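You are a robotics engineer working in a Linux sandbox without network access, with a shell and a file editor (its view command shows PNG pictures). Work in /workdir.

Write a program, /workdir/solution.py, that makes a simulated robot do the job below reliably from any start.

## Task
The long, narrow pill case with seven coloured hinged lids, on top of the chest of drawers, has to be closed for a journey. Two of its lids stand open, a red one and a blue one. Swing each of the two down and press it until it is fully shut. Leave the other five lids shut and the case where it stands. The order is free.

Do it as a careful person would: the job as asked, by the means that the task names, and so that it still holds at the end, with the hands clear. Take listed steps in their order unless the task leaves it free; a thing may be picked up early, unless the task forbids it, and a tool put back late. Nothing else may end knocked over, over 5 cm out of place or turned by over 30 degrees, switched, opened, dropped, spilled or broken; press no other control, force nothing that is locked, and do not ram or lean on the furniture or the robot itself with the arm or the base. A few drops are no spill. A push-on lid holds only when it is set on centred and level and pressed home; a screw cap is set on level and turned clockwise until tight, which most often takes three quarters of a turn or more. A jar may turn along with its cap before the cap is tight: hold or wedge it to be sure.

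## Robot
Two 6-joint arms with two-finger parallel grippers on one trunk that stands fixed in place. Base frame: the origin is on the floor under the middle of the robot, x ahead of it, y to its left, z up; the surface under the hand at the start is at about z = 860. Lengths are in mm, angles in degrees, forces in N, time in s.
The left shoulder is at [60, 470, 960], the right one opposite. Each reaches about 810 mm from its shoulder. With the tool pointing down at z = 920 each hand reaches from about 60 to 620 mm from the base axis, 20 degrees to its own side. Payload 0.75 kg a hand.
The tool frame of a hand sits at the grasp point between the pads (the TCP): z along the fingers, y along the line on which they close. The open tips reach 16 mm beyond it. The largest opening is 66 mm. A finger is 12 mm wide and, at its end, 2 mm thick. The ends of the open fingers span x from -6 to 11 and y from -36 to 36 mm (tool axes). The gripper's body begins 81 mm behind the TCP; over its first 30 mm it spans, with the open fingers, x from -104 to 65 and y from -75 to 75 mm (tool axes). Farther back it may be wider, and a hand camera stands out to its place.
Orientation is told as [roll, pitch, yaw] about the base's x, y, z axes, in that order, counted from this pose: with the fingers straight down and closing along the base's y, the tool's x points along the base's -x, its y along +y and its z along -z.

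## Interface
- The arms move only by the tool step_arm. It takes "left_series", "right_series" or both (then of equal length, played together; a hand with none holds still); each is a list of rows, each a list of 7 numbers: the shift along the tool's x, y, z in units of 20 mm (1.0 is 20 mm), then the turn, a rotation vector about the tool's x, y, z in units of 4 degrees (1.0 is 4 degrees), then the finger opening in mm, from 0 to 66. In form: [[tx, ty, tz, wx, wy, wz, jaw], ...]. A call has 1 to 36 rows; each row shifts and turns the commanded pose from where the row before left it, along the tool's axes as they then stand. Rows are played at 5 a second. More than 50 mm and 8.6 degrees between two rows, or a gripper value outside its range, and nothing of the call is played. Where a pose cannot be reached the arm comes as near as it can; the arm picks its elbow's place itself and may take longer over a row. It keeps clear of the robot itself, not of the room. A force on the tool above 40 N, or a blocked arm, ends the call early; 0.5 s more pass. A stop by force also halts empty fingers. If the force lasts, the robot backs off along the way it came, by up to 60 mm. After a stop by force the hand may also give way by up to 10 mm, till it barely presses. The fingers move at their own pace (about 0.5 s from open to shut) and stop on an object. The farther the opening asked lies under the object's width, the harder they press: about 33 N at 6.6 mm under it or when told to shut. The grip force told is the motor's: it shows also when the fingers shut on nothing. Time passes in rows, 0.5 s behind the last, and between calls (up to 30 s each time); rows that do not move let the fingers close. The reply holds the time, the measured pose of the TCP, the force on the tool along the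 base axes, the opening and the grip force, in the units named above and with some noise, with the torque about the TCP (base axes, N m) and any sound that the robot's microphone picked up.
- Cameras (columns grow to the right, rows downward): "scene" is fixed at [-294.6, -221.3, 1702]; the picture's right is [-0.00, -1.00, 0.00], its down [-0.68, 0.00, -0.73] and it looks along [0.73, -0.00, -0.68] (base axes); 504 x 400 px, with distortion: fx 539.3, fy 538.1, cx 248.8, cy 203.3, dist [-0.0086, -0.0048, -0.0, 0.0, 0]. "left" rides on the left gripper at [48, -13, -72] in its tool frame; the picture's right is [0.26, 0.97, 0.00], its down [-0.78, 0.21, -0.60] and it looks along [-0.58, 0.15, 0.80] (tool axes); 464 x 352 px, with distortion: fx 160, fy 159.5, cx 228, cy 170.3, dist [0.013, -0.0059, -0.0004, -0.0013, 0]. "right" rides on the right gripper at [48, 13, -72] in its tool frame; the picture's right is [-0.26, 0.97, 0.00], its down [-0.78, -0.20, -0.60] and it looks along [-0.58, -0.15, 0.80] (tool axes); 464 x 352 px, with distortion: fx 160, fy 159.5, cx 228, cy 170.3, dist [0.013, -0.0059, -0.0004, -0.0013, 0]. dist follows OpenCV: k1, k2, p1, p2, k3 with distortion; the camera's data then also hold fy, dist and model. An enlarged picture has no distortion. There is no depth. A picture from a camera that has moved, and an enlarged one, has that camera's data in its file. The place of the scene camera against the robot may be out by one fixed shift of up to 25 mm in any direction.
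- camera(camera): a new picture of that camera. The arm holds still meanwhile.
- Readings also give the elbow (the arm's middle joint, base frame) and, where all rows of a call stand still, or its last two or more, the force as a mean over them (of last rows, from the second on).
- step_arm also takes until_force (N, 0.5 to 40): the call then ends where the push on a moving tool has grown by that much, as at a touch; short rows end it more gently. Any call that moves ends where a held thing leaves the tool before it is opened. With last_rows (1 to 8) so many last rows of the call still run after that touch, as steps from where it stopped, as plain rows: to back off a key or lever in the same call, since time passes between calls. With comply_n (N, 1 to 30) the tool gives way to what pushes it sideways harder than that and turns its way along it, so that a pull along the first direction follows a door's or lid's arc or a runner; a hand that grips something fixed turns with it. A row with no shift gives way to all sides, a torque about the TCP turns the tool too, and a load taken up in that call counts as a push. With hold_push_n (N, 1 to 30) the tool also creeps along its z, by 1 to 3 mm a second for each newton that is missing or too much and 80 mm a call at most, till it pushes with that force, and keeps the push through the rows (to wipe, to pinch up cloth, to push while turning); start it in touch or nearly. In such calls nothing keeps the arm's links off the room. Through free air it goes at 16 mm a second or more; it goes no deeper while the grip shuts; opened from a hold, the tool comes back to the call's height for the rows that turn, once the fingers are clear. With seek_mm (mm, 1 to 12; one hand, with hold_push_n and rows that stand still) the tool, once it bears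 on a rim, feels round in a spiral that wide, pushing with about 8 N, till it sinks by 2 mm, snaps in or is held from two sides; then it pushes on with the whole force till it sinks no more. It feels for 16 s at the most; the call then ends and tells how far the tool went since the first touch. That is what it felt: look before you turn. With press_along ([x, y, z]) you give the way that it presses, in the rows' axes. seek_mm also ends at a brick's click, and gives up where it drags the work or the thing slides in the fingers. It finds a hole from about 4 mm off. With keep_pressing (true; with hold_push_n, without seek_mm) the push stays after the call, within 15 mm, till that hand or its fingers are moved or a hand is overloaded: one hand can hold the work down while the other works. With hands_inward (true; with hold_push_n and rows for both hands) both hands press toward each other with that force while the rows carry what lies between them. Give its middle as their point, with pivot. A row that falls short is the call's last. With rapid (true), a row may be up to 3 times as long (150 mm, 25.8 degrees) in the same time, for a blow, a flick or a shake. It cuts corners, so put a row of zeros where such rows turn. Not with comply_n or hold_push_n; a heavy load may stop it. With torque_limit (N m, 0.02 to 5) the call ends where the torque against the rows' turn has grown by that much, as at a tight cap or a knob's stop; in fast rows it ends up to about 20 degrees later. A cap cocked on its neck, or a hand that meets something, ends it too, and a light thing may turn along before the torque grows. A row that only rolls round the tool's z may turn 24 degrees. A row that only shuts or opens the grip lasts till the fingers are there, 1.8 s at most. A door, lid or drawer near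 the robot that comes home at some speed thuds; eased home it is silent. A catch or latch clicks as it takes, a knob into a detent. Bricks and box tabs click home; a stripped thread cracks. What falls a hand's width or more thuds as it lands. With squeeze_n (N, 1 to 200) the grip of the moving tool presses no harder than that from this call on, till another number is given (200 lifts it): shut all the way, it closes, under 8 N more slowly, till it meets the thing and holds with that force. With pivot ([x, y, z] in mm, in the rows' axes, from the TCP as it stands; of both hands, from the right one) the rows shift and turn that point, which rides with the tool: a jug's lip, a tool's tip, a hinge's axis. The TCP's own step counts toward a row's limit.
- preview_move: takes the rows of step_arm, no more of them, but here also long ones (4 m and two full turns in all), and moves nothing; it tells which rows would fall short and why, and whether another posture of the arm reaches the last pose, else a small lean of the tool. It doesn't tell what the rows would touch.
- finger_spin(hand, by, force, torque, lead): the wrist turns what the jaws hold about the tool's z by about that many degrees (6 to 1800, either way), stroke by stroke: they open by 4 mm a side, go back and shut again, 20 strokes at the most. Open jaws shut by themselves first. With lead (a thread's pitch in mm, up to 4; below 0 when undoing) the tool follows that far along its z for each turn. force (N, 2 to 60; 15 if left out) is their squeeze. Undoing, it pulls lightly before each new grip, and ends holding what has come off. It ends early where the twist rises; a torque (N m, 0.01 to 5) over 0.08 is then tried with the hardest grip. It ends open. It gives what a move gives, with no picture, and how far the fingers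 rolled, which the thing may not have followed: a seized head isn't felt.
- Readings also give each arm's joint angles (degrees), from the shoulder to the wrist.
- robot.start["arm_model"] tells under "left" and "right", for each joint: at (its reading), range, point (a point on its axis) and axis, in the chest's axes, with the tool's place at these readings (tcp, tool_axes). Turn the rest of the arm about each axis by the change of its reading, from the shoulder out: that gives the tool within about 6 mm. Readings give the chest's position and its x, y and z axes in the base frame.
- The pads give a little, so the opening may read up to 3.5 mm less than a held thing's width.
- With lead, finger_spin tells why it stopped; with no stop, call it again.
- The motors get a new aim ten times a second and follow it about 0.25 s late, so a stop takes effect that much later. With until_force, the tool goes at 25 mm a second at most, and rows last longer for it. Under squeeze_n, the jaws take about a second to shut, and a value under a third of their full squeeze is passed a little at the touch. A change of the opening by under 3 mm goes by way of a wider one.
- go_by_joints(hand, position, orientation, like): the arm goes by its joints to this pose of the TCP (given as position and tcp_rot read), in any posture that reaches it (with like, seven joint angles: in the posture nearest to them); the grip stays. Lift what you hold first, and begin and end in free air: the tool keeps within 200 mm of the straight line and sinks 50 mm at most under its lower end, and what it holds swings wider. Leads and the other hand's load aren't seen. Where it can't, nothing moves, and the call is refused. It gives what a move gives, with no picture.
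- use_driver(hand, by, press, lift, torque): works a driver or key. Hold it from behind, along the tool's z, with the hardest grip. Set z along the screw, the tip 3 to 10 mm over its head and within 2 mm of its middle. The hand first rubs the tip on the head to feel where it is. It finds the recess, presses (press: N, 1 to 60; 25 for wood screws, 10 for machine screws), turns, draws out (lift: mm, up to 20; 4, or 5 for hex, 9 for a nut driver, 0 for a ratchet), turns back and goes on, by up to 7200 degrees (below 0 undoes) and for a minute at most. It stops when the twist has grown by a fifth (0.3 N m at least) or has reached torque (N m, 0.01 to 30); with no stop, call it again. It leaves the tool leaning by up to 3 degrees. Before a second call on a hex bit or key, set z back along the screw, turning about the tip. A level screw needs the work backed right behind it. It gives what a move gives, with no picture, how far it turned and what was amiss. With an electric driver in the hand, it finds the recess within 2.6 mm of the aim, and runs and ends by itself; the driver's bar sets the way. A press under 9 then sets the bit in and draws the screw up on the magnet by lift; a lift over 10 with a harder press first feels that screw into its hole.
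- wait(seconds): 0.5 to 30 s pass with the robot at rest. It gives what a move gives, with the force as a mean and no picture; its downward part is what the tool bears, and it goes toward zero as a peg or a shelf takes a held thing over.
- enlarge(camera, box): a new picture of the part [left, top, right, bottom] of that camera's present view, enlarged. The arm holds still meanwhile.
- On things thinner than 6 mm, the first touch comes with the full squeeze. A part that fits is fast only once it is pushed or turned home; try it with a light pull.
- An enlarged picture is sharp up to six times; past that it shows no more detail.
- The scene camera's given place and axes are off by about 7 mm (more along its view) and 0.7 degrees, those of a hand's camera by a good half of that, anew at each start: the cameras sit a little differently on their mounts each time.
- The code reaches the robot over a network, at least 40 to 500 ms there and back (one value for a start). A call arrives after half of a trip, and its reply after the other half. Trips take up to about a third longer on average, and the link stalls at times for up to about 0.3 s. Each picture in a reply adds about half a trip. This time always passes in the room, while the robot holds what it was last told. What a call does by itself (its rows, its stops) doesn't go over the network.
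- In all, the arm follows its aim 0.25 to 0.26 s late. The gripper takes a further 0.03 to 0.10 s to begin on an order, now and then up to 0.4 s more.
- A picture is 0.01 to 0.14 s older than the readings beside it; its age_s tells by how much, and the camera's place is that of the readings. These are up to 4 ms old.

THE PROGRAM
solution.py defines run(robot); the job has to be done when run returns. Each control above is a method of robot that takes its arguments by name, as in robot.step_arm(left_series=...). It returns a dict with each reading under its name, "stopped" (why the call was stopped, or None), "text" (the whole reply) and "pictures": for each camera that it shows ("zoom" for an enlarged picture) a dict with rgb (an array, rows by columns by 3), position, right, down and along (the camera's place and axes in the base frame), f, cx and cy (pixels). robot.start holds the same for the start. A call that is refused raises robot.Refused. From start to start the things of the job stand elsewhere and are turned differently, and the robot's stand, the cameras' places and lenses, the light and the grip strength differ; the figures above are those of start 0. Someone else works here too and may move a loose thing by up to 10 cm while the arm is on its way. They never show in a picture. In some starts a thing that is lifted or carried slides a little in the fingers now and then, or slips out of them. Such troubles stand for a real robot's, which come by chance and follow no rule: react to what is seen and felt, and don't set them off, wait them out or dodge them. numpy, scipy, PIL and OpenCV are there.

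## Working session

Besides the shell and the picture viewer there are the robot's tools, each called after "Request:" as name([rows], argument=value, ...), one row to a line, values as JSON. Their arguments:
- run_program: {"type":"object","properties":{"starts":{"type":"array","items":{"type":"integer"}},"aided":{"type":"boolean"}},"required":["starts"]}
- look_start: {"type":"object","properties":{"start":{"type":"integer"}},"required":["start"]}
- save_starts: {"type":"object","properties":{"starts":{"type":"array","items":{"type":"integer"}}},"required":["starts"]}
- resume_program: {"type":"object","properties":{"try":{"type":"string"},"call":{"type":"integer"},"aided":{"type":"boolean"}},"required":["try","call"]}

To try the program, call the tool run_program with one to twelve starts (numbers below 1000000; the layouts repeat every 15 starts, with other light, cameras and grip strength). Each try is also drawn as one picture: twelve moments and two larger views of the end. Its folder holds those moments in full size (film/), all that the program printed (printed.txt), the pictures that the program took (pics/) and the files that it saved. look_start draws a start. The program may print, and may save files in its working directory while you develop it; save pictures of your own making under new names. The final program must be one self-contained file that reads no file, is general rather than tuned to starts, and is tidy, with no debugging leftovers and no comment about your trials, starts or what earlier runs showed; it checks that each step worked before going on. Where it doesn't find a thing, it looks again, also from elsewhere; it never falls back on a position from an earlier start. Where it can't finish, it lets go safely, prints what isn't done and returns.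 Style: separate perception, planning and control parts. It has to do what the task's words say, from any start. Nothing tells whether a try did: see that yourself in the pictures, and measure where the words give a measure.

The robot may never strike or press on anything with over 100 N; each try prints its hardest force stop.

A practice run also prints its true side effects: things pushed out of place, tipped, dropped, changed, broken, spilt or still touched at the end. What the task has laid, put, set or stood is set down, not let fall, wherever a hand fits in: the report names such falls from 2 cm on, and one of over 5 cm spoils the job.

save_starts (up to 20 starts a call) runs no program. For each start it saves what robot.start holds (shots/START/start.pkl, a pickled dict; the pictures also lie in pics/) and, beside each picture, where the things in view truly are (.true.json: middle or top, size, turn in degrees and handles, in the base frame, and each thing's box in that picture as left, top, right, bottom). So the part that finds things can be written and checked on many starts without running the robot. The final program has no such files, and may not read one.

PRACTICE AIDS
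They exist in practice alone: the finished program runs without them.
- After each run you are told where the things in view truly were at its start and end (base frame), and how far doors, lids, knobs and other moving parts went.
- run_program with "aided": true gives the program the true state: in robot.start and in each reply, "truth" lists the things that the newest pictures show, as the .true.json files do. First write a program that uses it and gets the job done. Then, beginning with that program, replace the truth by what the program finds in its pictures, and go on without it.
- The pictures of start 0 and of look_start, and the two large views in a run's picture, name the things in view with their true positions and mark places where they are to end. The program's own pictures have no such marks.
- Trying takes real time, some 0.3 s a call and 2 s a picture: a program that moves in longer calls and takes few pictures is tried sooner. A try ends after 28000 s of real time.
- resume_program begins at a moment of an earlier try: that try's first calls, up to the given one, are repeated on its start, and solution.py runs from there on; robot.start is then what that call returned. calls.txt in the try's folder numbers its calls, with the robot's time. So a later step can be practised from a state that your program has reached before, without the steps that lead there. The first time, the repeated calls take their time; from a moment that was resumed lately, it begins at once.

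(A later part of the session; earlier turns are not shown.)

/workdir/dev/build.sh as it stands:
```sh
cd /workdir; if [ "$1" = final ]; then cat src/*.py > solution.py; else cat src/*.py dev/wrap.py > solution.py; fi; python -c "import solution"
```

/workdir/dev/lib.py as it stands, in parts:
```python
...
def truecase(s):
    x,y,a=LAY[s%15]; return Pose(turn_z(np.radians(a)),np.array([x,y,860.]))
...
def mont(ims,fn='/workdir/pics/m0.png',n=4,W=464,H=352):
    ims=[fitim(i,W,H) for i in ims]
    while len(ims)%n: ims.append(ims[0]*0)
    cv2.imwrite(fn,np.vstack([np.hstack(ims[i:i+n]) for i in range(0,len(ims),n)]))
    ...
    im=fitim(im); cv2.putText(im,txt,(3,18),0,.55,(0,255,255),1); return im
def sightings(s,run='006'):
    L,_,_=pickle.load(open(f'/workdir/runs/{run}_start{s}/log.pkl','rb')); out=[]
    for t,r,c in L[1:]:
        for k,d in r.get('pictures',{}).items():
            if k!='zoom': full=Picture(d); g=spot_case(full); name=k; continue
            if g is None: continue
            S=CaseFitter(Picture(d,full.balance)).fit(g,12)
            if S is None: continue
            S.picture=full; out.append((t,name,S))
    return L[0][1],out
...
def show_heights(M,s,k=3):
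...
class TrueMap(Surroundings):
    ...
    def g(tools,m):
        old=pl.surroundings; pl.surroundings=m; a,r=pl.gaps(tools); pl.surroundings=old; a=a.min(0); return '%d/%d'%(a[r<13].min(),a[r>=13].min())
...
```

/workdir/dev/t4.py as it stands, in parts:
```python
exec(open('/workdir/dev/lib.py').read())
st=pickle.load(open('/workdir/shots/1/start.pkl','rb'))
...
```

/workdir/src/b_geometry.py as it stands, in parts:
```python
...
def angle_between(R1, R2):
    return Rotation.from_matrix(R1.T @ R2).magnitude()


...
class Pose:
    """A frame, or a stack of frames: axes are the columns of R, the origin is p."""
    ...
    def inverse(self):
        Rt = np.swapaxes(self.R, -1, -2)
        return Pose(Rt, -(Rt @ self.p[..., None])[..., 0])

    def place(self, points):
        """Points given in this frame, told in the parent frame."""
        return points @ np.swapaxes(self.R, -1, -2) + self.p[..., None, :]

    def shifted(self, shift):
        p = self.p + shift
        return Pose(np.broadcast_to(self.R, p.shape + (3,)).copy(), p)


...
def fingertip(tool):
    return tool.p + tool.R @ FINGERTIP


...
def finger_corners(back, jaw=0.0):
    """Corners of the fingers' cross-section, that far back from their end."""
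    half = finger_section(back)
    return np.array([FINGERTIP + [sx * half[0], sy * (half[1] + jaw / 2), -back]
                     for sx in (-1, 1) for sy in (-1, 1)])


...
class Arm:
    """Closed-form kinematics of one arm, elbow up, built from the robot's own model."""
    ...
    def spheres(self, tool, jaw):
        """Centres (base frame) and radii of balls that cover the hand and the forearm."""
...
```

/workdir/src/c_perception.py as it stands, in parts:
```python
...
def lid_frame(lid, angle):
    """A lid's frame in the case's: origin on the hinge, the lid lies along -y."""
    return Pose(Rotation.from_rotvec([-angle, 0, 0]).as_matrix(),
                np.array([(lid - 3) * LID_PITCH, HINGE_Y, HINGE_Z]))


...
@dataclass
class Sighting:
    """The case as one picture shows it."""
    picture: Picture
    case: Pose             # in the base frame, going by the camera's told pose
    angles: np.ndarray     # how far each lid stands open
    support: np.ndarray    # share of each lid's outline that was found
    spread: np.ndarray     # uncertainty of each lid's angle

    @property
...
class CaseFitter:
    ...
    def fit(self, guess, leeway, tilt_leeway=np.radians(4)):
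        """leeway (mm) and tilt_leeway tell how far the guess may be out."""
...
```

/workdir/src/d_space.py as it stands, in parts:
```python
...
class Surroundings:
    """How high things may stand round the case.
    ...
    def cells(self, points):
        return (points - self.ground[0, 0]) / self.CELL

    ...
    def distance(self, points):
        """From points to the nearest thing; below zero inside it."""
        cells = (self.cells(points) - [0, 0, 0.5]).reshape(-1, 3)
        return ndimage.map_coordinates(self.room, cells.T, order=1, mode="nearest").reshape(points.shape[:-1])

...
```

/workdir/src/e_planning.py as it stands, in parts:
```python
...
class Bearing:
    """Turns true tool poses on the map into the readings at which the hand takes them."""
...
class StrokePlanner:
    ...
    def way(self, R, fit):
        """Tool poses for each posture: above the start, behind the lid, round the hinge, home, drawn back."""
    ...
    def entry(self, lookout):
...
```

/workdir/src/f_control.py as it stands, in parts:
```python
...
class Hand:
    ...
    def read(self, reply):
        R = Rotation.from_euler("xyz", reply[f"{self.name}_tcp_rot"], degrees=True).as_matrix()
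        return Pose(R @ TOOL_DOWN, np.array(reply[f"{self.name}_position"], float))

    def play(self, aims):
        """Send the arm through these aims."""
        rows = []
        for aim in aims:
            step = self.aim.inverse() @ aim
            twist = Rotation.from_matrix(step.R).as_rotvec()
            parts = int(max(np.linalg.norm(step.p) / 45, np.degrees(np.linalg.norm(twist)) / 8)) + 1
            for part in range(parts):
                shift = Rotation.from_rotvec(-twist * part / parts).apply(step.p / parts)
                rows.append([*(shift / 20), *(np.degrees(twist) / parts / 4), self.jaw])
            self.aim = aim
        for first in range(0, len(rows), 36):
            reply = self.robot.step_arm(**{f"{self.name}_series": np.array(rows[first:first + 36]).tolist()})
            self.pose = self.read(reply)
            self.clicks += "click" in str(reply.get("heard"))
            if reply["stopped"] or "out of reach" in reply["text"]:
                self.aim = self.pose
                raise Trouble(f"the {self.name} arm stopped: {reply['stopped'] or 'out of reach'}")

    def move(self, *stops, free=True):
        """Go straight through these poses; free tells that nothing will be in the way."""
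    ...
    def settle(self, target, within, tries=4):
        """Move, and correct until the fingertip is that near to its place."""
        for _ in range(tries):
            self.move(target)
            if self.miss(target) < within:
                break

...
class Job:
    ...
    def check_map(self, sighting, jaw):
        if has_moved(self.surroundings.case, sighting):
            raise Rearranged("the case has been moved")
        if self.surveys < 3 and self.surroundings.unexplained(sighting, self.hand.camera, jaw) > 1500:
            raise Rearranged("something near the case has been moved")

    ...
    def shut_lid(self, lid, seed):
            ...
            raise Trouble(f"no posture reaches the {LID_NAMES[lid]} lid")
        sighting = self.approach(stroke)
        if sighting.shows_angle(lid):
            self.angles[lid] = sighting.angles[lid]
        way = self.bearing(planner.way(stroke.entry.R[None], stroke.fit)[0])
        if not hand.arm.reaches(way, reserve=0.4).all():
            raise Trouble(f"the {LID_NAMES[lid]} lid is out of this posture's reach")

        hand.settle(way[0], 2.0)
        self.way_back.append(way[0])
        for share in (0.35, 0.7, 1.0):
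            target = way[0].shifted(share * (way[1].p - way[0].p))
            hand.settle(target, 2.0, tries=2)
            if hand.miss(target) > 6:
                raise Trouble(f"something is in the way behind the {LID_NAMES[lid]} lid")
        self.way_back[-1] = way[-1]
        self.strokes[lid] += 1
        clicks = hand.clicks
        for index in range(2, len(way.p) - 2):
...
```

```bash
cd /workdir; cat > dev/an.py <<'E'
exec(open('/workdir/dev/lib.py').read())
def un(x):
    if isinstance(x,tuple) and len(x)==2 and isinstance(x[0],str):
        d={k:un(v) for k,v in x[1].items()}
        if x[0]=='Sighting': return Sighting(None,**d)
        return globals()[x[0]](**d)
    return x
def load(d):
    st,L=pickle.load(open(d+'/log.pkl','rb')); return st,[(t,k if t=='call' else {a:un(b) for a,b in k.items()}) for t,k in L]
def report(d,v=0,maps=None):
    s=int(d.split('start')[-1]); st,L=load(d); M=None; out=[]; last=None; way=None; un_=[]; B=Bearing(); plan=None
    arm={h:Arm(h,st) for h in('left','right')}; strokes=[]; cur=None; fails=0; odd=set()
    for i,(t,k) in enumerate(L):
        if t=='call' and 'text' in k['reply']:
            r=k['reply']
            for l in r['text'].split('\n'):
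                if not l.startswith(('left','right','time','chest','taken','heard: click')) and 'times; it has' not in l: odd.add(l[:150])
            if r.get('heard') and cur is not None: cur['heard'].append((r['heard'],len(cur['press'])))
            if k['name']=='step_arm' and cur is not None and 'right_wrist_force' in r: cur['fz']=r['right_wrist_force'][2]
        if t=='mount': out.append('mount %s %s'%(k['ok'],k['mount'].p-k['told'].p))
        if t=='unexplained': un_.append(int(k['area']))
        if t=='sight':
            fails+=k['sighting'] is None
            if k['sighting'] is not None:
                last=k['sighting']
                if v: print('sight',k['camera'],np.degrees(last.angles[[0,4]]),np.degrees(last.spread[[0,4]]),last.support)
                if cur is not None and cur['press'] and 'after' not in cur: cur['after']=np.degrees(last.angles[cur['lid']]).round(1)
            elif v: print('sight',k['camera'],None)
        if t=='map':
            M=Surroundings(k['case']); M.heights=k['heights'].astype(int); TM=TrueMap(s,k['case'])
            near=np.linalg.norm(M.ground-M.case.p,axis=-1)<200
            under=ndimage.binary_opening((TM.heights>M.heights+3)&near,np.ones((2,2)))
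            out.append('map off %s under %d'%((M.case.p-truecase(s).p)[:2].round(),under.sum()))
            if maps is not None:
                Q=Surroundings(truecase(s)); c=M.cells((M.case@truecase(s).inverse()).place(Q.ground))
                Q.heights=ndimage.map_coordinates(M.heights,[c[...,0],c[...,1]],order=0,mode='nearest'); im=show_heights(Q,s); cv2.putText(im,f'{s} L{s%15}',(5,20),0,.7,(255,255,255),2); maps.append(im)
        if t=='plan':
            plan=k; cur=dict(lid=k['lid'],err=[],press=[],heard=[],shift=[],way=None,gap=[]); strokes.append(cur); B=k['bearing']; cur['plan']=k
        if t=='bearing' and cur is not None and k['ok']:
            if plan['stroke'] is not None:
                a,b=B(plan['stroke'].lookout),k['bearing'](plan['stroke'].lookout); cur['shift'].append('%.0f/%.0f'%(np.linalg.norm(fingertip(a)-fingertip(b)),np.degrees(angle_between(a.R,b.R))))
            B=k['bearing']
        if t=='way': cur['way']=k['way']; cur['angle']=np.degrees(k['angles'][k['lid']]); cur['B']=B
        if t=='move' and cur is not None and cur['way'] is not None and 'after' not in cur:
            Bc=cur['B']; hinge=Bc.frame@M.case@lid_frame(cur['lid'],0); tip=lambda P: hinge.inverse().place(fingertip(P)[None])[0]
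            true=Bc.frame.inverse()@Pose(Bc.twist.T@k['pose'].R,k['pose'].p); c,r=arm[k['hand']].spheres(true,0.); g=TM.distance(c)-r; cur['gap'].append((g[r<13].min(),g[r>=13].min()))
            if v: print('  ',tip(k['target']),tip(k['pose']),tip(k['pose'])-tip(k['target']),'' if k['free'] else 'press fz %.0f'%cur['fz'],np.degrees(k['leads'][:,1]))
            if not k['free']: cur['press'].append((tip(k['pose']),tip(k['target']),cur['fz']))
            elif not cur['press'] and tip(k['target'])[2]<45: cur['err'].append(tip(k['pose'])-tip(k['target']))
    print(f'== {s} L{s%15}','; '.join(out),'unexpl',max(un_ or [0]),'nosight',fails,*odd)
    for c in strokes:
        S=c['plan']['stroke']
        if c['way'] is None or not c['press']: print('  lid',c['lid'],'no stroke',c['shift']); continue
        R=M.case.R.T@S.entry.R; ed=(finger_corners(30)-finger_corners(0))@R.T; e=np.array(c['err'])
        print('  lid%d a%.0f tilt %.0f over %.0f gap%g/%g shift %s err z%+.0f..%+.0f x%.0f truegap %s end %s by %.0f fz %.0f/%d %s after %s'%(c['lid'],c['angle'],np.degrees(np.arccos(min(1,-R[2,2]))),np.degrees(np.arctan2(-ed[:,1],ed[:,2]).max()),S.fit.gap,S.fit.aside,','.join(c['shift']),e[:,2].min(),e[:,2].max(),np.abs(e[:,0]).max(),np.min(c['gap'],0).round(),c['press'][-1][0].round(),c['press'][-1][0][2]-c['press'][-1][1][2],c['press'][-1][2],len(c['press']),c['heard'],c.get('after')))
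if __name__=='__main__':
    v='-v' in sys.argv; maps=[] if '-m' in sys.argv else None
    for a in sys.argv[1:]:
        if a[0]!='-':
            for d in sorted(glob.glob(f'/workdir/runs/{a}*')): report(d,v,maps)
    if maps: mont(maps,n=4,W=400,H=400)
E
python dev/an.py 007 -v
```

```text
sight scene [109.9 109.5] [1.3 1. ] [1.  1.  0.7 0.8 1.  1.  0.8]
sight left [113.6 112.8] [0.8 0.8] [0.8 1.  1.  1.  0.8 0.8 1. ]
sight right [106.3 108.4] [0.8 0.9] [1. 1. 1. 1. 1. 1. 1.]
sight right [110.1 109.8] [1.1 1. ] [1.  1.  1.  0.9 1.  1.  0.9]
sight right [109.7 110.3] [1.6 1.6] [1. 1. 1. 1. 1. 1. 1.]
sight right [110.  109.6] [1.3 1.2] [1. 1. 1. 1. 1. 1. 1.]
sight right [110.8 110.3] [0.9 0.9] [1.  0.9 1.  0.9 1.  1.  0.9]
   [ 0.2 37.6 71.9] [ 0.6 38.2 73.3] [0.4 0.6 1.4]  [-1.3  0.1]
   [ 0.2 37.6 56.1] [ 0.  38.2 56.6] [-0.1  0.6  0.5]  [-1.3  0.1]
   [ 0.2 37.6 40.4] [ 0.4 38.4 40.7] [0.2 0.8 0.3]  [-1.3 -0. ]
   [ 0.2 37.6 26.9] [-1.8 37.3 26.1] [-2.  -0.3 -0.8]  [-1.3 -0. ]
   [ 0.2 37.6 26.9] [-0.4 38.9 26.1] [-0.6  1.3 -0.8]  [-1.3 -0.2]
   [ 0.2 28.6 27.9] [-0.1 26.9 20. ] [-0.3 -1.7 -7.8]  [-2.  -0.2]
   [ 0.2 28.6 27.9] [ 0.5 26.7 26.8] [ 0.3 -2.  -1.1]  [-1.9 -0.2]
   [ 0.2 19.6 28.9] [-0.8 19.8 28.4] [-1.   0.2 -0.5]  [-1.9 -0.2]
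   [ 0.2 10.6 29.9] [ 1.3 10.3 29.8] [ 1.1 -0.3 -0.1]  [-2.  -0.2]
   [ 0.2  1.7 30.9] [ 0.1  0.8 31.1] [-0.1 -0.9  0.2]  [-1.6 -0.2]
   [ 0.2 -5.7 30.4] [-0.1 -5.3 30.8] [-0.3  0.4  0.4]  [-1.6 -0.2]
   [  0.2 -12.5  28.9] [ -1.  -12.4  29.2] [-1.2  0.1  0.3]  [-1.8 -0.2]
   [  0.2 -18.8  25.8] [  0.4 -18.2  25.9] [0.2 0.6 0.1]  [-1.6 -0.2]
   [  0.2 -24.4  21.4] [  0.2 -24.4  22.2] [0.  0.  0.8]  [-1.6 -0.2]
   [  0.2 -28.9  15.7] [  0.4 -28.7  15.3] [ 0.2  0.2 -0.4]  [-1.7 -0.2]
   [  0.2 -32.1   9.1] [  0.4 -32.2   9.7] [ 0.2 -0.1  0.5]  [-1.6 -0.2]
   [  0.2 -32.3   4.8] [  1.3 -32.9   7.5] [ 1.1 -0.6  2.7] press fz 6 [-1.6 -0.2]
   [  0.2 -32.3   1.8] [  0.7 -32.8   4.9] [ 0.5 -0.5  3.1] press fz 6 [-1.6 -0.2]
   [  0.2 -32.3  -1.2] [  0.5 -33.3   3.1] [ 0.3 -1.   4.3] press fz 8 [-1.6 -0.2]
   [ 3.5 32.9 81.4] [ 2.3 32.4 84.1] [-1.1 -0.5  2.7]  [-1.6  0.2]
sight right [ -0.1 110.2] [1.6 0.9] [1.  0.9 1.  0.9 1.  1.  0.9]
sight right [  0.  108.3] [2.2 1.1] [1. 1. 1. 1. 1. 1. 1.]
sight right [  0.3 110.9] [1.2 1.1] [1. 1. 1. 1. 1. 1. 1.]
sight right [  0.7 110.3] [1.5 1.3] [1. 1. 1. 1. 1. 1. 1.]
   [-7.4 37.9 71.4] [-7.8 37.5 72.1] [-0.3 -0.4  0.7]  [-2.5 -0.3]
   [-4.8 37.2 55.9] [-6.3 38.7 56.3] [-1.5  1.5  0.4]  [-2.6 -0.3]
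   [-4.8 37.2 55.9] [-5.  37.9 56.8] [-0.2  0.7  0.9]  [-2.6 -0.3]
   [-2.1 36.5 40.4] [-0.2 35.3 40.7] [ 1.9 -1.2  0.3]  [-2.6 -0.1]
   [-2.1 36.5 40.4] [-2.  36.1 36.8] [ 0.1 -0.4 -3.6]  [-2.6 -0.3]
   [ 0.1 35.9 27.1] [-1.9 35.5 26.5] [-2.1 -0.4 -0.6]  [-2.6 -0.2]
   [ 0.1 35.9 27.1] [ 0.1 35.  26.3] [-0.  -0.9 -0.8]  [-2.6 -0.1]
   [ 0.1 27.3 28.1] [ 1.2 28.7 32. ] [1.1 1.4 3.9]  [-2.6 -0.1]
   [ 0.1 27.3 28.1] [-0.  26.5 28.4] [-0.1 -0.8  0.3]  [-2.1 -0.1]
   [ 0.1 18.7 29.1] [-0.7 19.4 29.8] [-0.8  0.6  0.7]  [-2.3 -0.1]
   [ 0.1 10.2 30.1] [-0.8 10.3 30.6] [-0.9  0.1  0.5]  [-2.2 -0.1]
   [ 0.1  1.6 31.1] [ 0.1  1.6 30.8] [ 0.   0.  -0.3]  [-2.4 -0.1]
   [ 0.1 -5.8 30.6] [ 0.1 -6.  30.6] [ 0.  -0.2  0. ]  [-2.2 -0.1]
   [  0.1 -12.6  29. ] [  0.7 -12.6  29.8] [ 0.6 -0.1  0.8]  [-2.2 -0.1]
   [  0.1 -18.9  26. ] [  0.1 -20.3  26.3] [-0.  -1.4  0.3]  [-1.9 -0.1]
   [  0.1 -24.5  21.5] [ -0.5 -24.2  21. ] [-0.6  0.2 -0.5]  [-2.1 -0.1]
   [  0.1 -29.   15.8] [ -0.9 -28.5  16.7] [-1.   0.5  0.9]  [-1.8 -0.1]
   [  0.1 -32.1   9.2] [  0.6 -32.6   8.7] [ 0.4 -0.5 -0.5]  [-1.8  0.1]
   [  0.1 -32.4   4.9] [ -0.  -32.7   7.4] [-0.2 -0.3  2.6] press fz 1 [-1.8  0.1]
   [  0.1 -32.4   1.9] [ -0.2 -32.8   4.8] [-0.3 -0.4  2.9] press fz 4 [-1.8  0.1]
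   [  0.1 -32.4  -1.1] [  0.5 -31.6   3.2] [0.4 0.8 4.3] press fz 10 [-1.8  0.1]
   [-10.7  25.7  85.8] [-11.1  25.9  85.5] [-0.4  0.2 -0.3]  [-1.8  0.2]
sight right [ 1.2 -0.8] [1.5 2. ] [1.  0.9 1.  1.  1.  1.  1. ]
sight right [ 1.  -0.4] [1.9 3.3] [1. 1. 1. 1. 1. 1. 1.]
== 1 L1 mount True [ 2.1 -3.4  2.8]; map off [2. 2.] under 19 unexpl 0 nosight 0
  lid0 a111 tilt 0 over 23 gap8/0 shift 6/2,1/1,1/0 err z-8..+1 x2 truegap [74. 64.] end [  1. -33.   3.] by 4 fz 8/3 [('click', 1)] after -0.1
  lid4 a110 tilt 10 over 19 gap8/0 shift 8/2,8/3,1/1,1/0 err z-4..+4 x2 truegap [67. 43.] end [  1. -32.   3.] by 4 fz 10/3 [('click', 1)] after -0.8
```

```bash
cd /workdir; python - <<'E'
s=open('src/f_control.py').read()
s=s.replace('''        hand.settle(way[0], 2.0)
        self.way_back.append(way[0])
''','''        hand.move(way[0])
        hand.settle(way[0].shifted(way[3].p - way[1].p), 2.0, tries=2)     # learns the leads for the swing
        hand.settle(way[0], 2.0)
        self.way_back.append(way[0])
''')
open('src/f_control.py','w').write(s)
E
sh dev/build.sh
```

```text
(no output)
```

Request:
run_program(starts=[12,6,11,3,9,0])

```text
start 12: the program ran to its end; ended at 310 s after 185 calls; force stops 0; side effects: none; picture: runs/008_start12/film.png
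truly, at the start (base frame, mm): Monday lid middle [535.0, -79.0, 904.0], turned to 110.0 degrees (shut 0.0, open 125.0); Friday lid middle [573.0, -176.0, 904.0], turned to 110.0 degrees (shut 0.0, open 125.0); mug middle [410.0, 80.0, 907.0], turned -70.0 degrees; teacup middle [390.0, -330.0, 891.0], turned -110.0 degrees; lid middle [570.0, -310.0, 1070.0], turned -90.0 degrees; water bottle middle [570.0, -310.0, 966.0], turned -90.0 degrees; Monday tablet middle [508.0, -89.0, 866.0], turned -61.0 degrees; mug middle [580.0, 30.0, 907.0], turned -120.0 degrees; Tuesday lid middle [516.0, -114.0, 884.0], turned to -0.0 degrees (shut 0.0, open 125.0); milk jug middle [440.0, -480.0, 910.0], turned -170.0 degrees; teaspoon middle [350.0, 250.0, 867.0], turned 100.0 degrees; Saturday lid middle [554.0, -211.0, 884.0], turned to -0.0 degrees (shut 0.0, open 125.0); Sunday lid middle [563.0, -235.0, 884.0], turned to -0.0 degrees (shut 0.0, open 125.0); Thursday lid middle [535.0, -162.0, 884.0], turned to -0.0 degrees (shut 0.0, open 125.0); Wednesday lid middle [526.0, -138.0, 884.0], turned to -0.0 degrees (shut 0.0, open 125.0); Friday tablet middle [545.0, -186.0, 866.0], turned -61.0 degrees
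truly, at the end (base frame, mm): Monday lid middle [500.0, -96.0, 884.0], turned to -0.0 degrees (shut 0.0, open 125.0); Friday lid middle [533.0, -194.0, 884.0], turned to -0.0 degrees (shut 0.0, open 125.0); teacup middle [390.0, -330.0, 891.0], turned -110.0 degrees; milk jug middle [440.0, -480.0, 910.0], turned -170.0 degrees; teaspoon middle [350.0, 250.0, 867.0], turned 100.0 degrees; kettle switch middle [443.0, 293.0, 898.0], turned to 0.0 degrees (shut 0.0, open 14.0); lid middle [570.0, -310.0, 1070.0], turned -90.0 degrees; kettle middle [540.0, 317.0, 974.0], turned -90.0 degrees; water bottle middle [570.0, -310.0, 966.0], turned -90.0 degrees; kettle base middle [540.0, 348.0, 871.0], turned -90.0 degrees; Sunday lid middle [549.0, -244.0, 884.0], turned to -0.0 degrees (shut 0.0, open 125.0); Saturday lid middle [541.0, -219.0, 884.0], turned to -0.0 degrees (shut 0.0, open 125.0); mug middle [410.0, 80.0, 907.0], turned -70.0 degrees
truly, parts that move: Monday lid turns from 0 (shut) to 125 (open) degrees: 110 at the start, -0 to 110 on the way, -0 at the end; Friday lid turns from 0 (shut) to 125 (open) degrees: 110 at the start, -0 to 124.8 on the way, -0 at the end; Tuesday lid turns from 0 (shut) to 125 (open) degrees: -0 at the start, -0 to -0 on the way, -0 at the end; Saturday lid turns from 0 (shut) to 125 (open) degrees: -0 at the start, -0 to -0 on the way, -0 at the end; Sunday lid turns from 0 (shut) to 125 (open) degrees: -0 at the start, -0 to -0 on the way, -0 at the end; Thursday lid turns from 0 (shut) to 125 (open) degrees: -0 at the start, -0 to -0 on the way, -0 at the end; Wednesday lid turns from 0 (shut) to 125 (open) degrees: -0 at the start, -0 to -0 on the way, -0 at the end; kettle switch turns from 0 (shut) to 14 (open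) degrees: 0 at the start, 0 to 0 on the way, 0 at the end
Trying again: something is in the way behind the blue lid
Trying again: the blue lid is not to be seen after pressing it
Done: the red and the blue lid are shut.

start 6: the program ran to its end; ended at 153 s after 95 calls; force stops 0; side effects: none; picture: runs/008_start6/film.png
truly, at the start (base frame, mm): Monday lid middle [521.0, -187.0, 904.0], turned to 110.0 degrees (shut 0.0, open 125.0); Friday lid middle [418.0, -196.0, 904.0], turned to 110.0 degrees (shut 0.0, open 125.0); milk jug middle [440.0, -430.0, 910.0], turned -170.0 degrees; mug middle [410.0, 130.0, 907.0], turned -70.0 degrees; lid middle [570.0, -260.0, 1070.0], turned -90.0 degrees; Sunday lid middle [363.0, -171.0, 884.0], turned to -0.0 degrees (shut 0.0, open 125.0); Saturday lid middle [389.0, -169.0, 884.0], turned to -0.0 degrees (shut 0.0, open 125.0); teacup middle [390.0, -280.0, 891.0], turned -110.0 degrees; Thursday lid middle [441.0, -164.0, 884.0], turned to -0.0 degrees (shut 0.0, open 125.0); Friday tablet middle [415.0, -167.0, 866.0], turned -167.0 degrees; water bottle middle [570.0, -260.0, 966.0], turned -90.0 degrees; pill box middle [441.0, -165.0, 871.0], turned -175.0 degrees; Wednesday lid middle [467.0, -162.0, 884.0], turned to -0.0 degrees (shut 0.0, open 125.0); Tuesday lid middle [493.0, -160.0, 884.0], turned to -0.0 degrees (shut 0.0, open 125.0); jar candle middle [630.0, -410.0, 905.0], turned -100.0 degrees; Monday tablet middle [519.0, -158.0, 866.0], turned -167.0 degrees
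truly, at the end (base frame, mm): Monday lid middle [522.0, -154.0, 884.0], turned to -0.0 degrees (shut 0.0, open 125.0); Friday lid middle [418.0, -166.0, 884.0], turned to -0.0 degrees (shut 0.0, open 125.0); milk jug middle [440.0, -430.0, 910.0], turned -170.0 degrees; teaspoon middle [350.0, 300.0, 867.0], turned 100.0 degrees; kettle switch middle [443.0, 343.0, 898.0], turned to 0.0 degrees (shut 0.0, open 14.0); teacup middle [390.0, -280.0, 891.0], turned -110.0 degrees; kettle middle [540.0, 367.0, 974.0], turned -90.0 degrees; lid middle [570.0, -260.0, 1070.0], turned -90.0 degrees; Sunday lid middle [367.0, -172.0, 884.0], turned to -0.0 degrees (shut 0.0, open 125.0); Saturday lid middle [392.0, -169.0, 884.0], turned to -0.0 degrees (shut 0.0, open 125.0); kettle base middle [540.0, 398.0, 871.0], turned -90.0 degrees; mug middle [410.0, 130.0, 907.0], turned -70.0 degrees; water bottle middle [570.0, -260.0, 966.0], turned -90.0 degrees; Thursday lid middle [444.0, -163.0, 884.0], turned to -0.0 degrees (shut 0.0, open 125.0); pill box middle [444.0, -164.0, 871.0], turned -174.0 degrees; Wednesday lid middle [470.0, -160.0, 884.0], turned to -0.0 degrees (shut 0.0, open 125.0)
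truly, parts that move: Monday lid turns from 0 (shut) to 125 (open) degrees: 110 at the start, -0 to 110 on the way, -0 at the end; Friday lid turns from 0 (shut) to 125 (open) degrees: 110 at the start, -0 to 110.3 on the way, -0 at the end; Sunday lid turns from 0 (shut) to 125 (open) degrees: -0 at the start, -0 to -0 on the way, -0 at the end; Saturday lid turns from 0 (shut) to 125 (open) degrees: -0 at the start, -0 to -0 on the way, -0 at the end; Thursday lid turns from 0 (shut) to 125 (open) degrees: -0 at the start, -0 to -0 on the way, -0 at the end; Wednesday lid turns from 0 (shut) to 125 (open) degrees: -0 at the start, -0 to -0 on the way, -0 at the end; Tuesday lid turns from 0 (shut) to 125 (open) degrees: -0 at the start, -0 to -0 on the way, -0 at the end; kettle switch turns from 0 (shut) to 14 (open) degrees: 0 at the start, 0 to 0 on the way, 0 at the end
Done: the red and the blue lid are shut.

start 11: the program ran to its end; ended at 164 s after 100 calls; force stops 0; side effects: none; picture: runs/008_start11/film.png
truly, at the start (base frame, mm): Monday lid middle [570.0, -202.0, 904.0], turned to 110.0 degrees (shut 0.0, open 125.0); Friday lid middle [466.0, -197.0, 904.0], turned to 110.0 degrees (shut 0.0, open 125.0); mug middle [410.0, 80.0, 907.0], turned -70.0 degrees; Sunday lid middle [416.0, -164.0, 884.0], turned to -0.0 degrees (shut 0.0, open 125.0); Saturday lid middle [442.0, -165.0, 884.0], turned to -0.0 degrees (shut 0.0, open 125.0); lid middle [570.0, -310.0, 1070.0], turned -90.0 degrees; teacup middle [390.0, -330.0, 891.0], turned -110.0 degrees; mug middle [580.0, 30.0, 907.0], turned -120.0 degrees; Friday tablet middle [468.0, -168.0, 866.0], turned -175.0 degrees; Thursday lid middle [494.0, -168.0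, 884.0], turned to -0.0 degrees (shut 0.0, open 125.0); teaspoon middle [350.0, 250.0, 867.0], turned 100.0 degrees; pill box middle [494.0, -169.0, 871.0], turned 177.0 degrees; Wednesday lid middle [520.0, -169.0, 884.0], turned to -0.0 degrees (shut 0.0, open 125.0); milk jug middle [440.0, -480.0, 910.0], turned -170.0 degrees; top chest drawer middle [445.0, 0.0, 731.0], slid to 0.0 (shut 0.0, open 343.0); Tuesday lid middle [546.0, -171.0, 884.0], turned to -0.0 degrees (shut 0.0, open 125.0)
truly, at the end (base frame, mm): Monday lid middle [572.0, -172.0, 884.0], turned to -0.0 degrees (shut 0.0, open 125.0); Friday lid middle [468.0, -166.0, 884.0], turned to -0.0 degrees (shut 0.0, open 125.0); teacup middle [390.0, -330.0, 891.0], turned -110.0 degrees; milk jug middle [440.0, -480.0, 910.0], turned -170.0 degrees; teaspoon middle [350.0, 250.0, 867.0], turned 100.0 degrees; lid middle [570.0, -310.0, 1070.0], turned -90.0 degrees; water bottle middle [570.0, -310.0, 966.0], turned -90.0 degrees; Sunday lid middle [416.0, -164.0, 884.0], turned to -0.0 degrees (shut 0.0, open 125.0); Saturday lid middle [442.0, -165.0, 884.0], turned to -0.0 degrees (shut 0.0, open 125.0); Thursday lid middle [494.0, -168.0, 884.0], turned to -0.0 degrees (shut 0.0, open 125.0); mug middle [410.0, 80.0, 907.0], turned -70.0 degrees; pill box middle [494.0, -169.0, 871.0], turned 177.0 degrees; jar candle middle [630.0, -460.0, 905.0], turned -100.0 degrees
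truly, parts that move: Monday lid turns from 0 (shut) to 125 (open) degrees: 110 at the start, -0 to 110 on the way, -0 at the end; Friday lid turns from 0 (shut) to 125 (open) degrees: 110 at the start, -0 to 110 on the way, -0 at the end; Sunday lid turns from 0 (shut) to 125 (open) degrees: -0 at the start, -0 to -0 on the way, -0 at the end; Saturday lid turns from 0 (shut) to 125 (open) degrees: -0 at the start, -0 to -0 on the way, -0 at the end; Thursday lid turns from 0 (shut) to 125 (open) degrees: -0 at the start, -0 to -0 on the way, -0 at the end; Wednesday lid turns from 0 (shut) to 125 (open) degrees: -0 at the start, -0 to -0 on the way, -0 at the end; top chest drawer slides from 0 (shut) to 343 (open) mm: 0 at the start, 0 to 0 on the way, 0 at the end; Tuesday lid turns from 0 (shut) to 125 (open) degrees: -0 at the start, -0 to -0 on the way, -0 at the end
Done: the red and the blue lid are shut.

start 3: the program ran to its end; ended at 151 s after 107 calls; force stops 0; side effects: none; picture: runs/008_start3/film.png
truly, at the start (base frame, mm): Monday lid middle [474.0, -15.0, 904.0], turned to 110.0 degrees (shut 0.0, open 125.0); Friday lid middle [574.0, -41.0, 904.0], turned to 110.0 degrees (shut 0.0, open 125.0); teacup middle [440.0, -280.0, 891.0], turned -110.0 degrees; mug middle [460.0, 130.0, 907.0], turned -70.0 degrees; Monday tablet middle [466.0, -44.0, 866.0], turned -6.0 degrees; Tuesday lid middle [491.0, -51.0, 884.0], turned to -0.0 degrees (shut 0.0, open 125.0); Wednesday lid middle [517.0, -58.0, 884.0], turned to -0.0 degrees (shut 0.0, open 125.0); Thursday lid middle [542.0, -64.0, 884.0], turned to -0.0 degrees (shut 0.0, open 125.0); pill box middle [542.0, -63.0, 871.0], turned -14.0 degrees; teaspoon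 middle [400.0, 300.0, 867.0], turned 100.0 degrees; lid middle [620.0, -260.0, 1070.0], turned -90.0 degrees; Friday tablet middle [567.0, -69.0, 866.0], turned -6.0 degrees; Saturday lid middle [592.0, -77.0, 884.0], turned to -0.0 degrees (shut 0.0, open 125.0); water bottle middle [620.0, -260.0, 966.0], turned -90.0 degrees; Sunday lid middle [617.0, -83.0, 884.0], turned to -0.0 degrees (shut 0.0, open 125.0); milk jug middle [490.0, -430.0, 910.0], turned -170.0 degrees
truly, at the end (base frame, mm): Monday lid middle [470.0, -45.0, 884.0], turned to -0.0 degrees (shut 0.0, open 125.0); Friday lid middle [570.0, -74.0, 884.0], turned to -0.0 degrees (shut 0.0, open 125.0); teaspoon middle [400.0, 300.0, 867.0], turned 100.0 degrees; milk jug middle [490.0, -430.0, 910.0], turned -170.0 degrees; kettle lid middle [591.0, 395.0, 1075.0], turned to -0.0 degrees (shut 0.0, open 82.0); teacup middle [440.0, -280.0, 891.0], turned -110.0 degrees; kettle switch middle [493.0, 343.0, 898.0], turned to 0.0 degrees (shut 0.0, open 14.0); kettle middle [590.0, 367.0, 974.0], turned -90.0 degrees; mug middle [460.0, 130.0, 907.0], turned -70.0 degrees; kettle base middle [590.0, 398.0, 871.0], turned -90.0 degrees; water bottle middle [620.0, -260.0, 966.0], turned -90.0 degrees
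truly, parts that move: Monday lid turns from 0 (shut) to 125 (open) degrees: 110 at the start, -0 to 110 on the way, -0 at the end; Friday lid turns from 0 (shut) to 125 (open) degrees: 110 at the start, -0 to 110.1 on the way, -0 at the end; Tuesday lid turns from 0 (shut) to 125 (open) degrees: -0 at the start, -0 to -0 on the way, -0 at the end; Wednesday lid turns from 0 (shut) to 125 (open) degrees: -0 at the start, -0 to -0 on the way, -0 at the end; Thursday lid turns from 0 (shut) to 125 (open) degrees: -0 at the start, -0 to -0 on the way, -0 at the end; Saturday lid turns from 0 (shut) to 125 (open) degrees: -0 at the start, -0 to -0 on the way, -0 at the end; Sunday lid turns from 0 (shut) to 125 (open) degrees: -0 at the start, -0 to -0 on the way, -0 at the end; kettle switch turns from 0 (shut) to 14 (open) degrees: 0 at the start, 0 to 0 on the way, 0 at the end
Done: the red and the blue lid are shut.

start 9: the program ran to its end; ended at 180 s after 139 calls; force stops 0; side effects: none; picture: runs/008_start9/film.png
truly, at the start (base frame, mm): Monday lid middle [321.0, -35.0, 904.0], turned to 110.0 degrees (shut 0.0, open 125.0); Friday lid middle [423.0, -17.0, 904.0], turned to 110.0 degrees (shut 0.0, open 125.0); teacup middle [390.0, -330.0, 891.0], turned -110.0 degrees; Tuesday lid middle [352.0, -60.0, 884.0], turned to -0.0 degrees (shut 0.0, open 125.0); Wednesday lid middle [378.0, -56.0, 884.0], turned to -0.0 degrees (shut 0.0, open 125.0); Thursday lid middle [403.0, -51.0, 884.0], turned to -0.0 degrees (shut 0.0, open 125.0); Monday tablet middle [326.0, -64.0, 866.0], turned 18.0 degrees; pill box middle [403.0, -50.0, 871.0], turned 10.0 degrees; mug middle [410.0, 80.0, 907.0], turned -70.0 degrees; Saturday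 lid middle [454.0, -42.0, 884.0], turned to -0.0 degrees (shut 0.0, open 125.0); Friday tablet middle [429.0, -45.0, 866.0], turned 18.0 degrees; Sunday lid middle [480.0, -37.0, 884.0], turned to -0.0 degrees (shut 0.0, open 125.0); water bottle middle [570.0, -310.0, 966.0], turned -90.0 degrees; lid middle [640.0, -150.0, 967.0], turned -90.0 degrees; tea tin middle [640.0, -150.0, 916.0], turned -90.0 degrees; teaspoon middle [350.0, 250.0, 867.0], turned 100.0 degrees
truly, at the end (base frame, mm): Monday lid middle [326.0, -66.0, 884.0], turned to -0.0 degrees (shut 0.0, open 125.0); Friday lid middle [428.0, -47.0, 884.0], turned to -0.0 degrees (shut 0.0, open 125.0); kettle lid middle [541.0, 345.0, 1075.0], turned to -0.0 degrees (shut 0.0, open 82.0); teacup middle [390.0, -330.0, 891.0], turned -110.0 degrees; milk jug middle [440.0, -480.0, 910.0], turned -170.0 degrees; teaspoon middle [350.0, 250.0, 867.0], turned 100.0 degrees; kettle switch middle [443.0, 293.0, 898.0], turned to 0.0 degrees (shut 0.0, open 14.0); lid middle [570.0, -310.0, 1070.0], turned -90.0 degrees; kettle middle [540.0, 317.0, 974.0], turned -90.0 degrees; water bottle middle [570.0, -310.0, 966.0], turned -90.0 degrees; kettle base middle [540.0, 348.0, 871.0], turned -90.0 degrees; mug middle [410.0, 80.0, 907.0], turned -70.0 degrees
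truly, parts that move: Monday lid turns from 0 (shut) to 125 (open) degrees: 110 at the start, -0 to 110 on the way, -0 at the end; Friday lid turns from 0 (shut) to 125 (open) degrees: 110 at the start, -0 to 110.1 on the way, -0 at the end; Tuesday lid turns from 0 (shut) to 125 (open) degrees: -0 at the start, -0 to -0 on the way, -0 at the end; Wednesday lid turns from 0 (shut) to 125 (open) degrees: -0 at the start, -0 to -0 on the way, -0 at the end; Thursday lid turns from 0 (shut) to 125 (open) degrees: -0 at the start, -0 to -0 on the way, -0 at the end; Saturday lid turns from 0 (shut) to 125 (open) degrees: -0 at the start, -0 to -0 on the way, -0 at the end; Sunday lid turns from 0 (shut) to 125 (open) degrees: -0 at the start, -0 to -0 on the way, -0 at the end; kettle switch turns from 0 (shut) to 14 (open) degrees: 0 at the start, 0 to 0 on the way, 0 at the end
Trying again: the case is not to be seen from close by
Trying again: the case is not to be seen from close by
Done: the red and the blue lid are shut.

start 0: the program ran to its end; ended at 153 s after 98 calls; force stops 0; side effects: none; picture: runs/008_start0/film.png
truly, at the start (base frame, mm): Monday lid middle [422.0, -130.0, 904.0], turned to 110.0 degrees (shut 0.0, open 125.0); Friday lid middle [488.0, -211.0, 904.0], turned to 110.0 degrees (shut 0.0, open 125.0); teacup middle [440.0, -380.0, 891.0], turned -110.0 degrees; milk jug middle [490.0, -530.0, 910.0], turned -170.0 degrees; lid middle [620.0, -360.0, 1070.0], turned -90.0 degrees; Sunday lid middle [498.0, -270.0, 884.0], turned to -0.0 degrees (shut 0.0, open 125.0); water bottle middle [620.0, -360.0, 966.0], turned -90.0 degrees; Saturday lid middle [481.0, -250.0, 884.0], turned to -0.0 degrees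 (shut 0.0, open 125.0); Thursday lid middle [448.0, -210.0, 884.0], turned to -0.0 degrees (shut 0.0, open 125.0); pill box middle [449.0, -209.0, 871.0], turned -51.0 degrees; Wednesday lid middle [432.0, -190.0, 884.0], turned to -0.0 degrees (shut 0.0, open 125.0); Tuesday lid middle [415.0, -169.0, 884.0], turned to -0.0 degrees (shut 0.0, open 125.0); kettle lid middle [590.0, 294.0, 1075.0], turned to -0.0 degrees (shut 0.0, open 82.0); jar candle middle [680.0, -510.0, 905.0], turned -100.0 degrees; Monday tablet middle [399.0, -149.0, 866.0], turned -42.0 degrees; kettle middle [589.0, 266.0, 974.0], turned -90.0 degrees
truly, at the end (base frame, mm): Monday lid middle [398.0, -150.0, 884.0], turned to -0.0 degrees (shut 0.0, open 125.0); Friday lid middle [464.0, -230.0, 884.0], turned to -0.0 degrees (shut 0.0, open 125.0); teacup middle [440.0, -380.0, 891.0], turned -110.0 degrees; milk jug middle [490.0, -530.0, 910.0], turned -170.0 degrees; kettle lid middle [590.0, 294.0, 1075.0], turned to -0.0 degrees (shut 0.0, open 82.0); teaspoon middle [400.0, 200.0, 867.0], turned 100.0 degrees; lid middle [620.0, -360.0, 1070.0], turned -90.0 degrees; kettle switch middle [493.0, 243.0, 898.0], turned to 0.0 degrees (shut 0.0, open 14.0); Saturday lid middle [481.0, -250.0, 884.0], turned to -0.0 degrees (shut 0.0, open 125.0); Sunday lid middle [498.0, -270.0, 884.0], turned to -0.0 degrees (shut 0.0, open 125.0); Thursday lid middle [448.0, -210.0, 884.0], turned to -0.0 degrees (shut 0.0, open 125.0); Wednesday lid middle [431.0, -190.0, 884.0], turned to -0.0 degrees (shut 0.0, open 125.0); Tuesday lid middle [415.0, -170.0, 884.0], turned to -0.0 degrees (shut 0.0, open 125.0); pill box middle [449.0, -209.0, 871.0], turned -50.0 degrees; kettle middle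 [589.0, 266.0, 974.0], turned -90.0 degrees; water bottle middle [620.0, -360.0, 966.0], turned -90.0 degrees
truly, parts that move: Monday lid turns from 0 (shut) to 125 (open) degrees: 110 at the start, -0 to 110 on the way, -0 at the end; Friday lid turns from 0 (shut) to 125 (open) degrees: 110 at the start, -0 to 110.1 on the way, -0 at the end; Sunday lid turns from 0 (shut) to 125 (open) degrees: -0 at the start, -0 to -0 on the way, -0 at the end; Saturday lid turns from 0 (shut) to 125 (open) degrees: -0 at the start, -0 to -0 on the way, -0 at the end; Thursday lid turns from 0 (shut) to 125 (open) degrees: -0 at the start, -0 to -0 on the way, -0 at the end; Wednesday lid turns from 0 (shut) to 125 (open) degrees: -0 at the start, -0 to -0 on the way, -0 at the end; Tuesday lid turns from 0 (shut) to 125 (open) degrees: -0 at the start, -0 to -0 on the way, -0 at the end; kettle lid turns from 0 (shut) to 82 (open) degrees: -0 at the start, -0 to -0 on the way, -0 at the end
Done: the red and the blue lid are shut.
```

```bash
cd /workdir; python dev/an.py 008 -m
```

```text
== 0 L0 mount True [-6.7 -2.5 -0.2]; map off [ 3. -3.] under 0 unexpl 0 nosight 0
  lid0 a111 tilt 0 over 17 gap8/0 shift 5/2,4/1,1/0 err z-1..+1 x1 truegap [66. 68.] end [ -0. -32.   3.] by 1 fz 9/2 [('click', 0)] after -0.5
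  lid4 a109 tilt 0 over 17 gap8/0 shift 8/2,6/1,0/0 err z-3..+2 x1 truegap [59. 63.] end [  0. -32.   4.] by 2 fz -2/2 [('click', 0)] after -2.7
== 11 L11 mount True [-4.7  0.9  1.8]; map off [4. 5.] under 199 unexpl 1104 nosight 0
  lid0 a111 tilt 35 over 26 gap8/0 shift 5/2,7/1,1/0 err z-1..+1 x1 truegap [21. 17.] end [ -1. -32.   4.] by 2 fz 10/2 [('click', 0)] after -0.5
  lid4 a111 tilt 5 over 16 gap8/0 shift 6/1,2/1,1/0 err z-2..+4 x3 truegap [55. 21.] end [  2. -32.   3.] by 1 fz 1/2 [('click', 0)] after -0.9
== 12 L12 mount True [-6.6 -2.8  1.9]; map off [2. 5.] under 25; mount True [-6.5 -2.6  1.5]; map off [-10.  -5.] under 218 unexpl 656 nosight 1
  lid0 a109 tilt 25 over 41 gap8/0 shift 3/3,7/1,1/1 err z-3..+1 x2 truegap [20. 33.] end [  0. -31.   6.] by 4 fz 7/2 [('click', 0)] after 0.4
  lid 4 no stroke ['4/2', '2/1']
  lid4 a110 tilt 30 over 43 gap3.5/-7 shift 2/1,3/1 err z-7..+5 x2 truegap [ 4. 35.] end [  0. -31.   5.] by 3 fz 3/2 [('click', 0)] after 0.1
  lid4 a0 tilt 10 over 27 gap8/0 shift 14/2,13/3,2/1,2/0 err z-1..+2 x1 truegap [36. 19.] end [  0. -30.   2.] by 18 fz 25/8 [] after -3.8
== 3 L3 mount True [ 2.3  4.1 -7.4]; map off [10.  1.] under 4 unexpl 304 nosight 0
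  lid0 a110 tilt 30 over 36 gap8/0 shift 15/2,3/1,2/0 err z-5..+4 x1 truegap [42. 58.] end [  1. -30.   7.] by 15 fz 17/5 [('click', 0)] after 1.0
  lid4 a107 tilt 35 over 45 gap5/-7 shift 13/2,6/1,5/2 err z-6..+2 x2 truegap [42. 60.] end [  0. -30.   6.] by 14 fz 13/5 [('click', 0)] after 0.3
== 6 L6 mount True [-6.4 -1.5 11.1]; map off [-2.  6.] under 14 unexpl 0 nosight 0
  lid0 a111 tilt 20 over 29 gap5/7 shift 2/1,1/1,2/1 err z-1..+2 x1 truegap [24. 22.] end [ -3. -33.   6.] by 13 fz 20/5 [('click', 0)] after 2.0
  lid4 a112 tilt 0 over 22 gap5/-7 shift 9/2,6/1,1/0 err z-1..+2 x1 truegap [ 7. 48.] end [ -1. -34.   4.] by 2 fz 12/2 [('click', 0)] after -0.9
== 9 L9 mount True [ 2.1  0.6 -8.9]; map off [5. 5.] under 0; mount True [ 2.3  0.3 -9.4]; map off [4. 2.] under 10 unexpl 0 nosight 2
  lid0 a110 tilt 0 over 17 gap8/0 shift 12/3,3/2,1/0 err z-2..+2 x2 truegap [64. 49.] end [  1. -33.   2.] by 0 fz 10/2 [('click', 0)] after -2.5
  lid 4 no stroke ['3/2']
  lid 4 no stroke ['1/0']
  lid4 a105 tilt 15 over 24 gap5/0 shift 6/3,4/2,0/0 err z-3..+3 x2 truegap [10. 54.] end [  1. -33.   5.] by 3 fz 6/2 [('click', 0)] after 0.3
```

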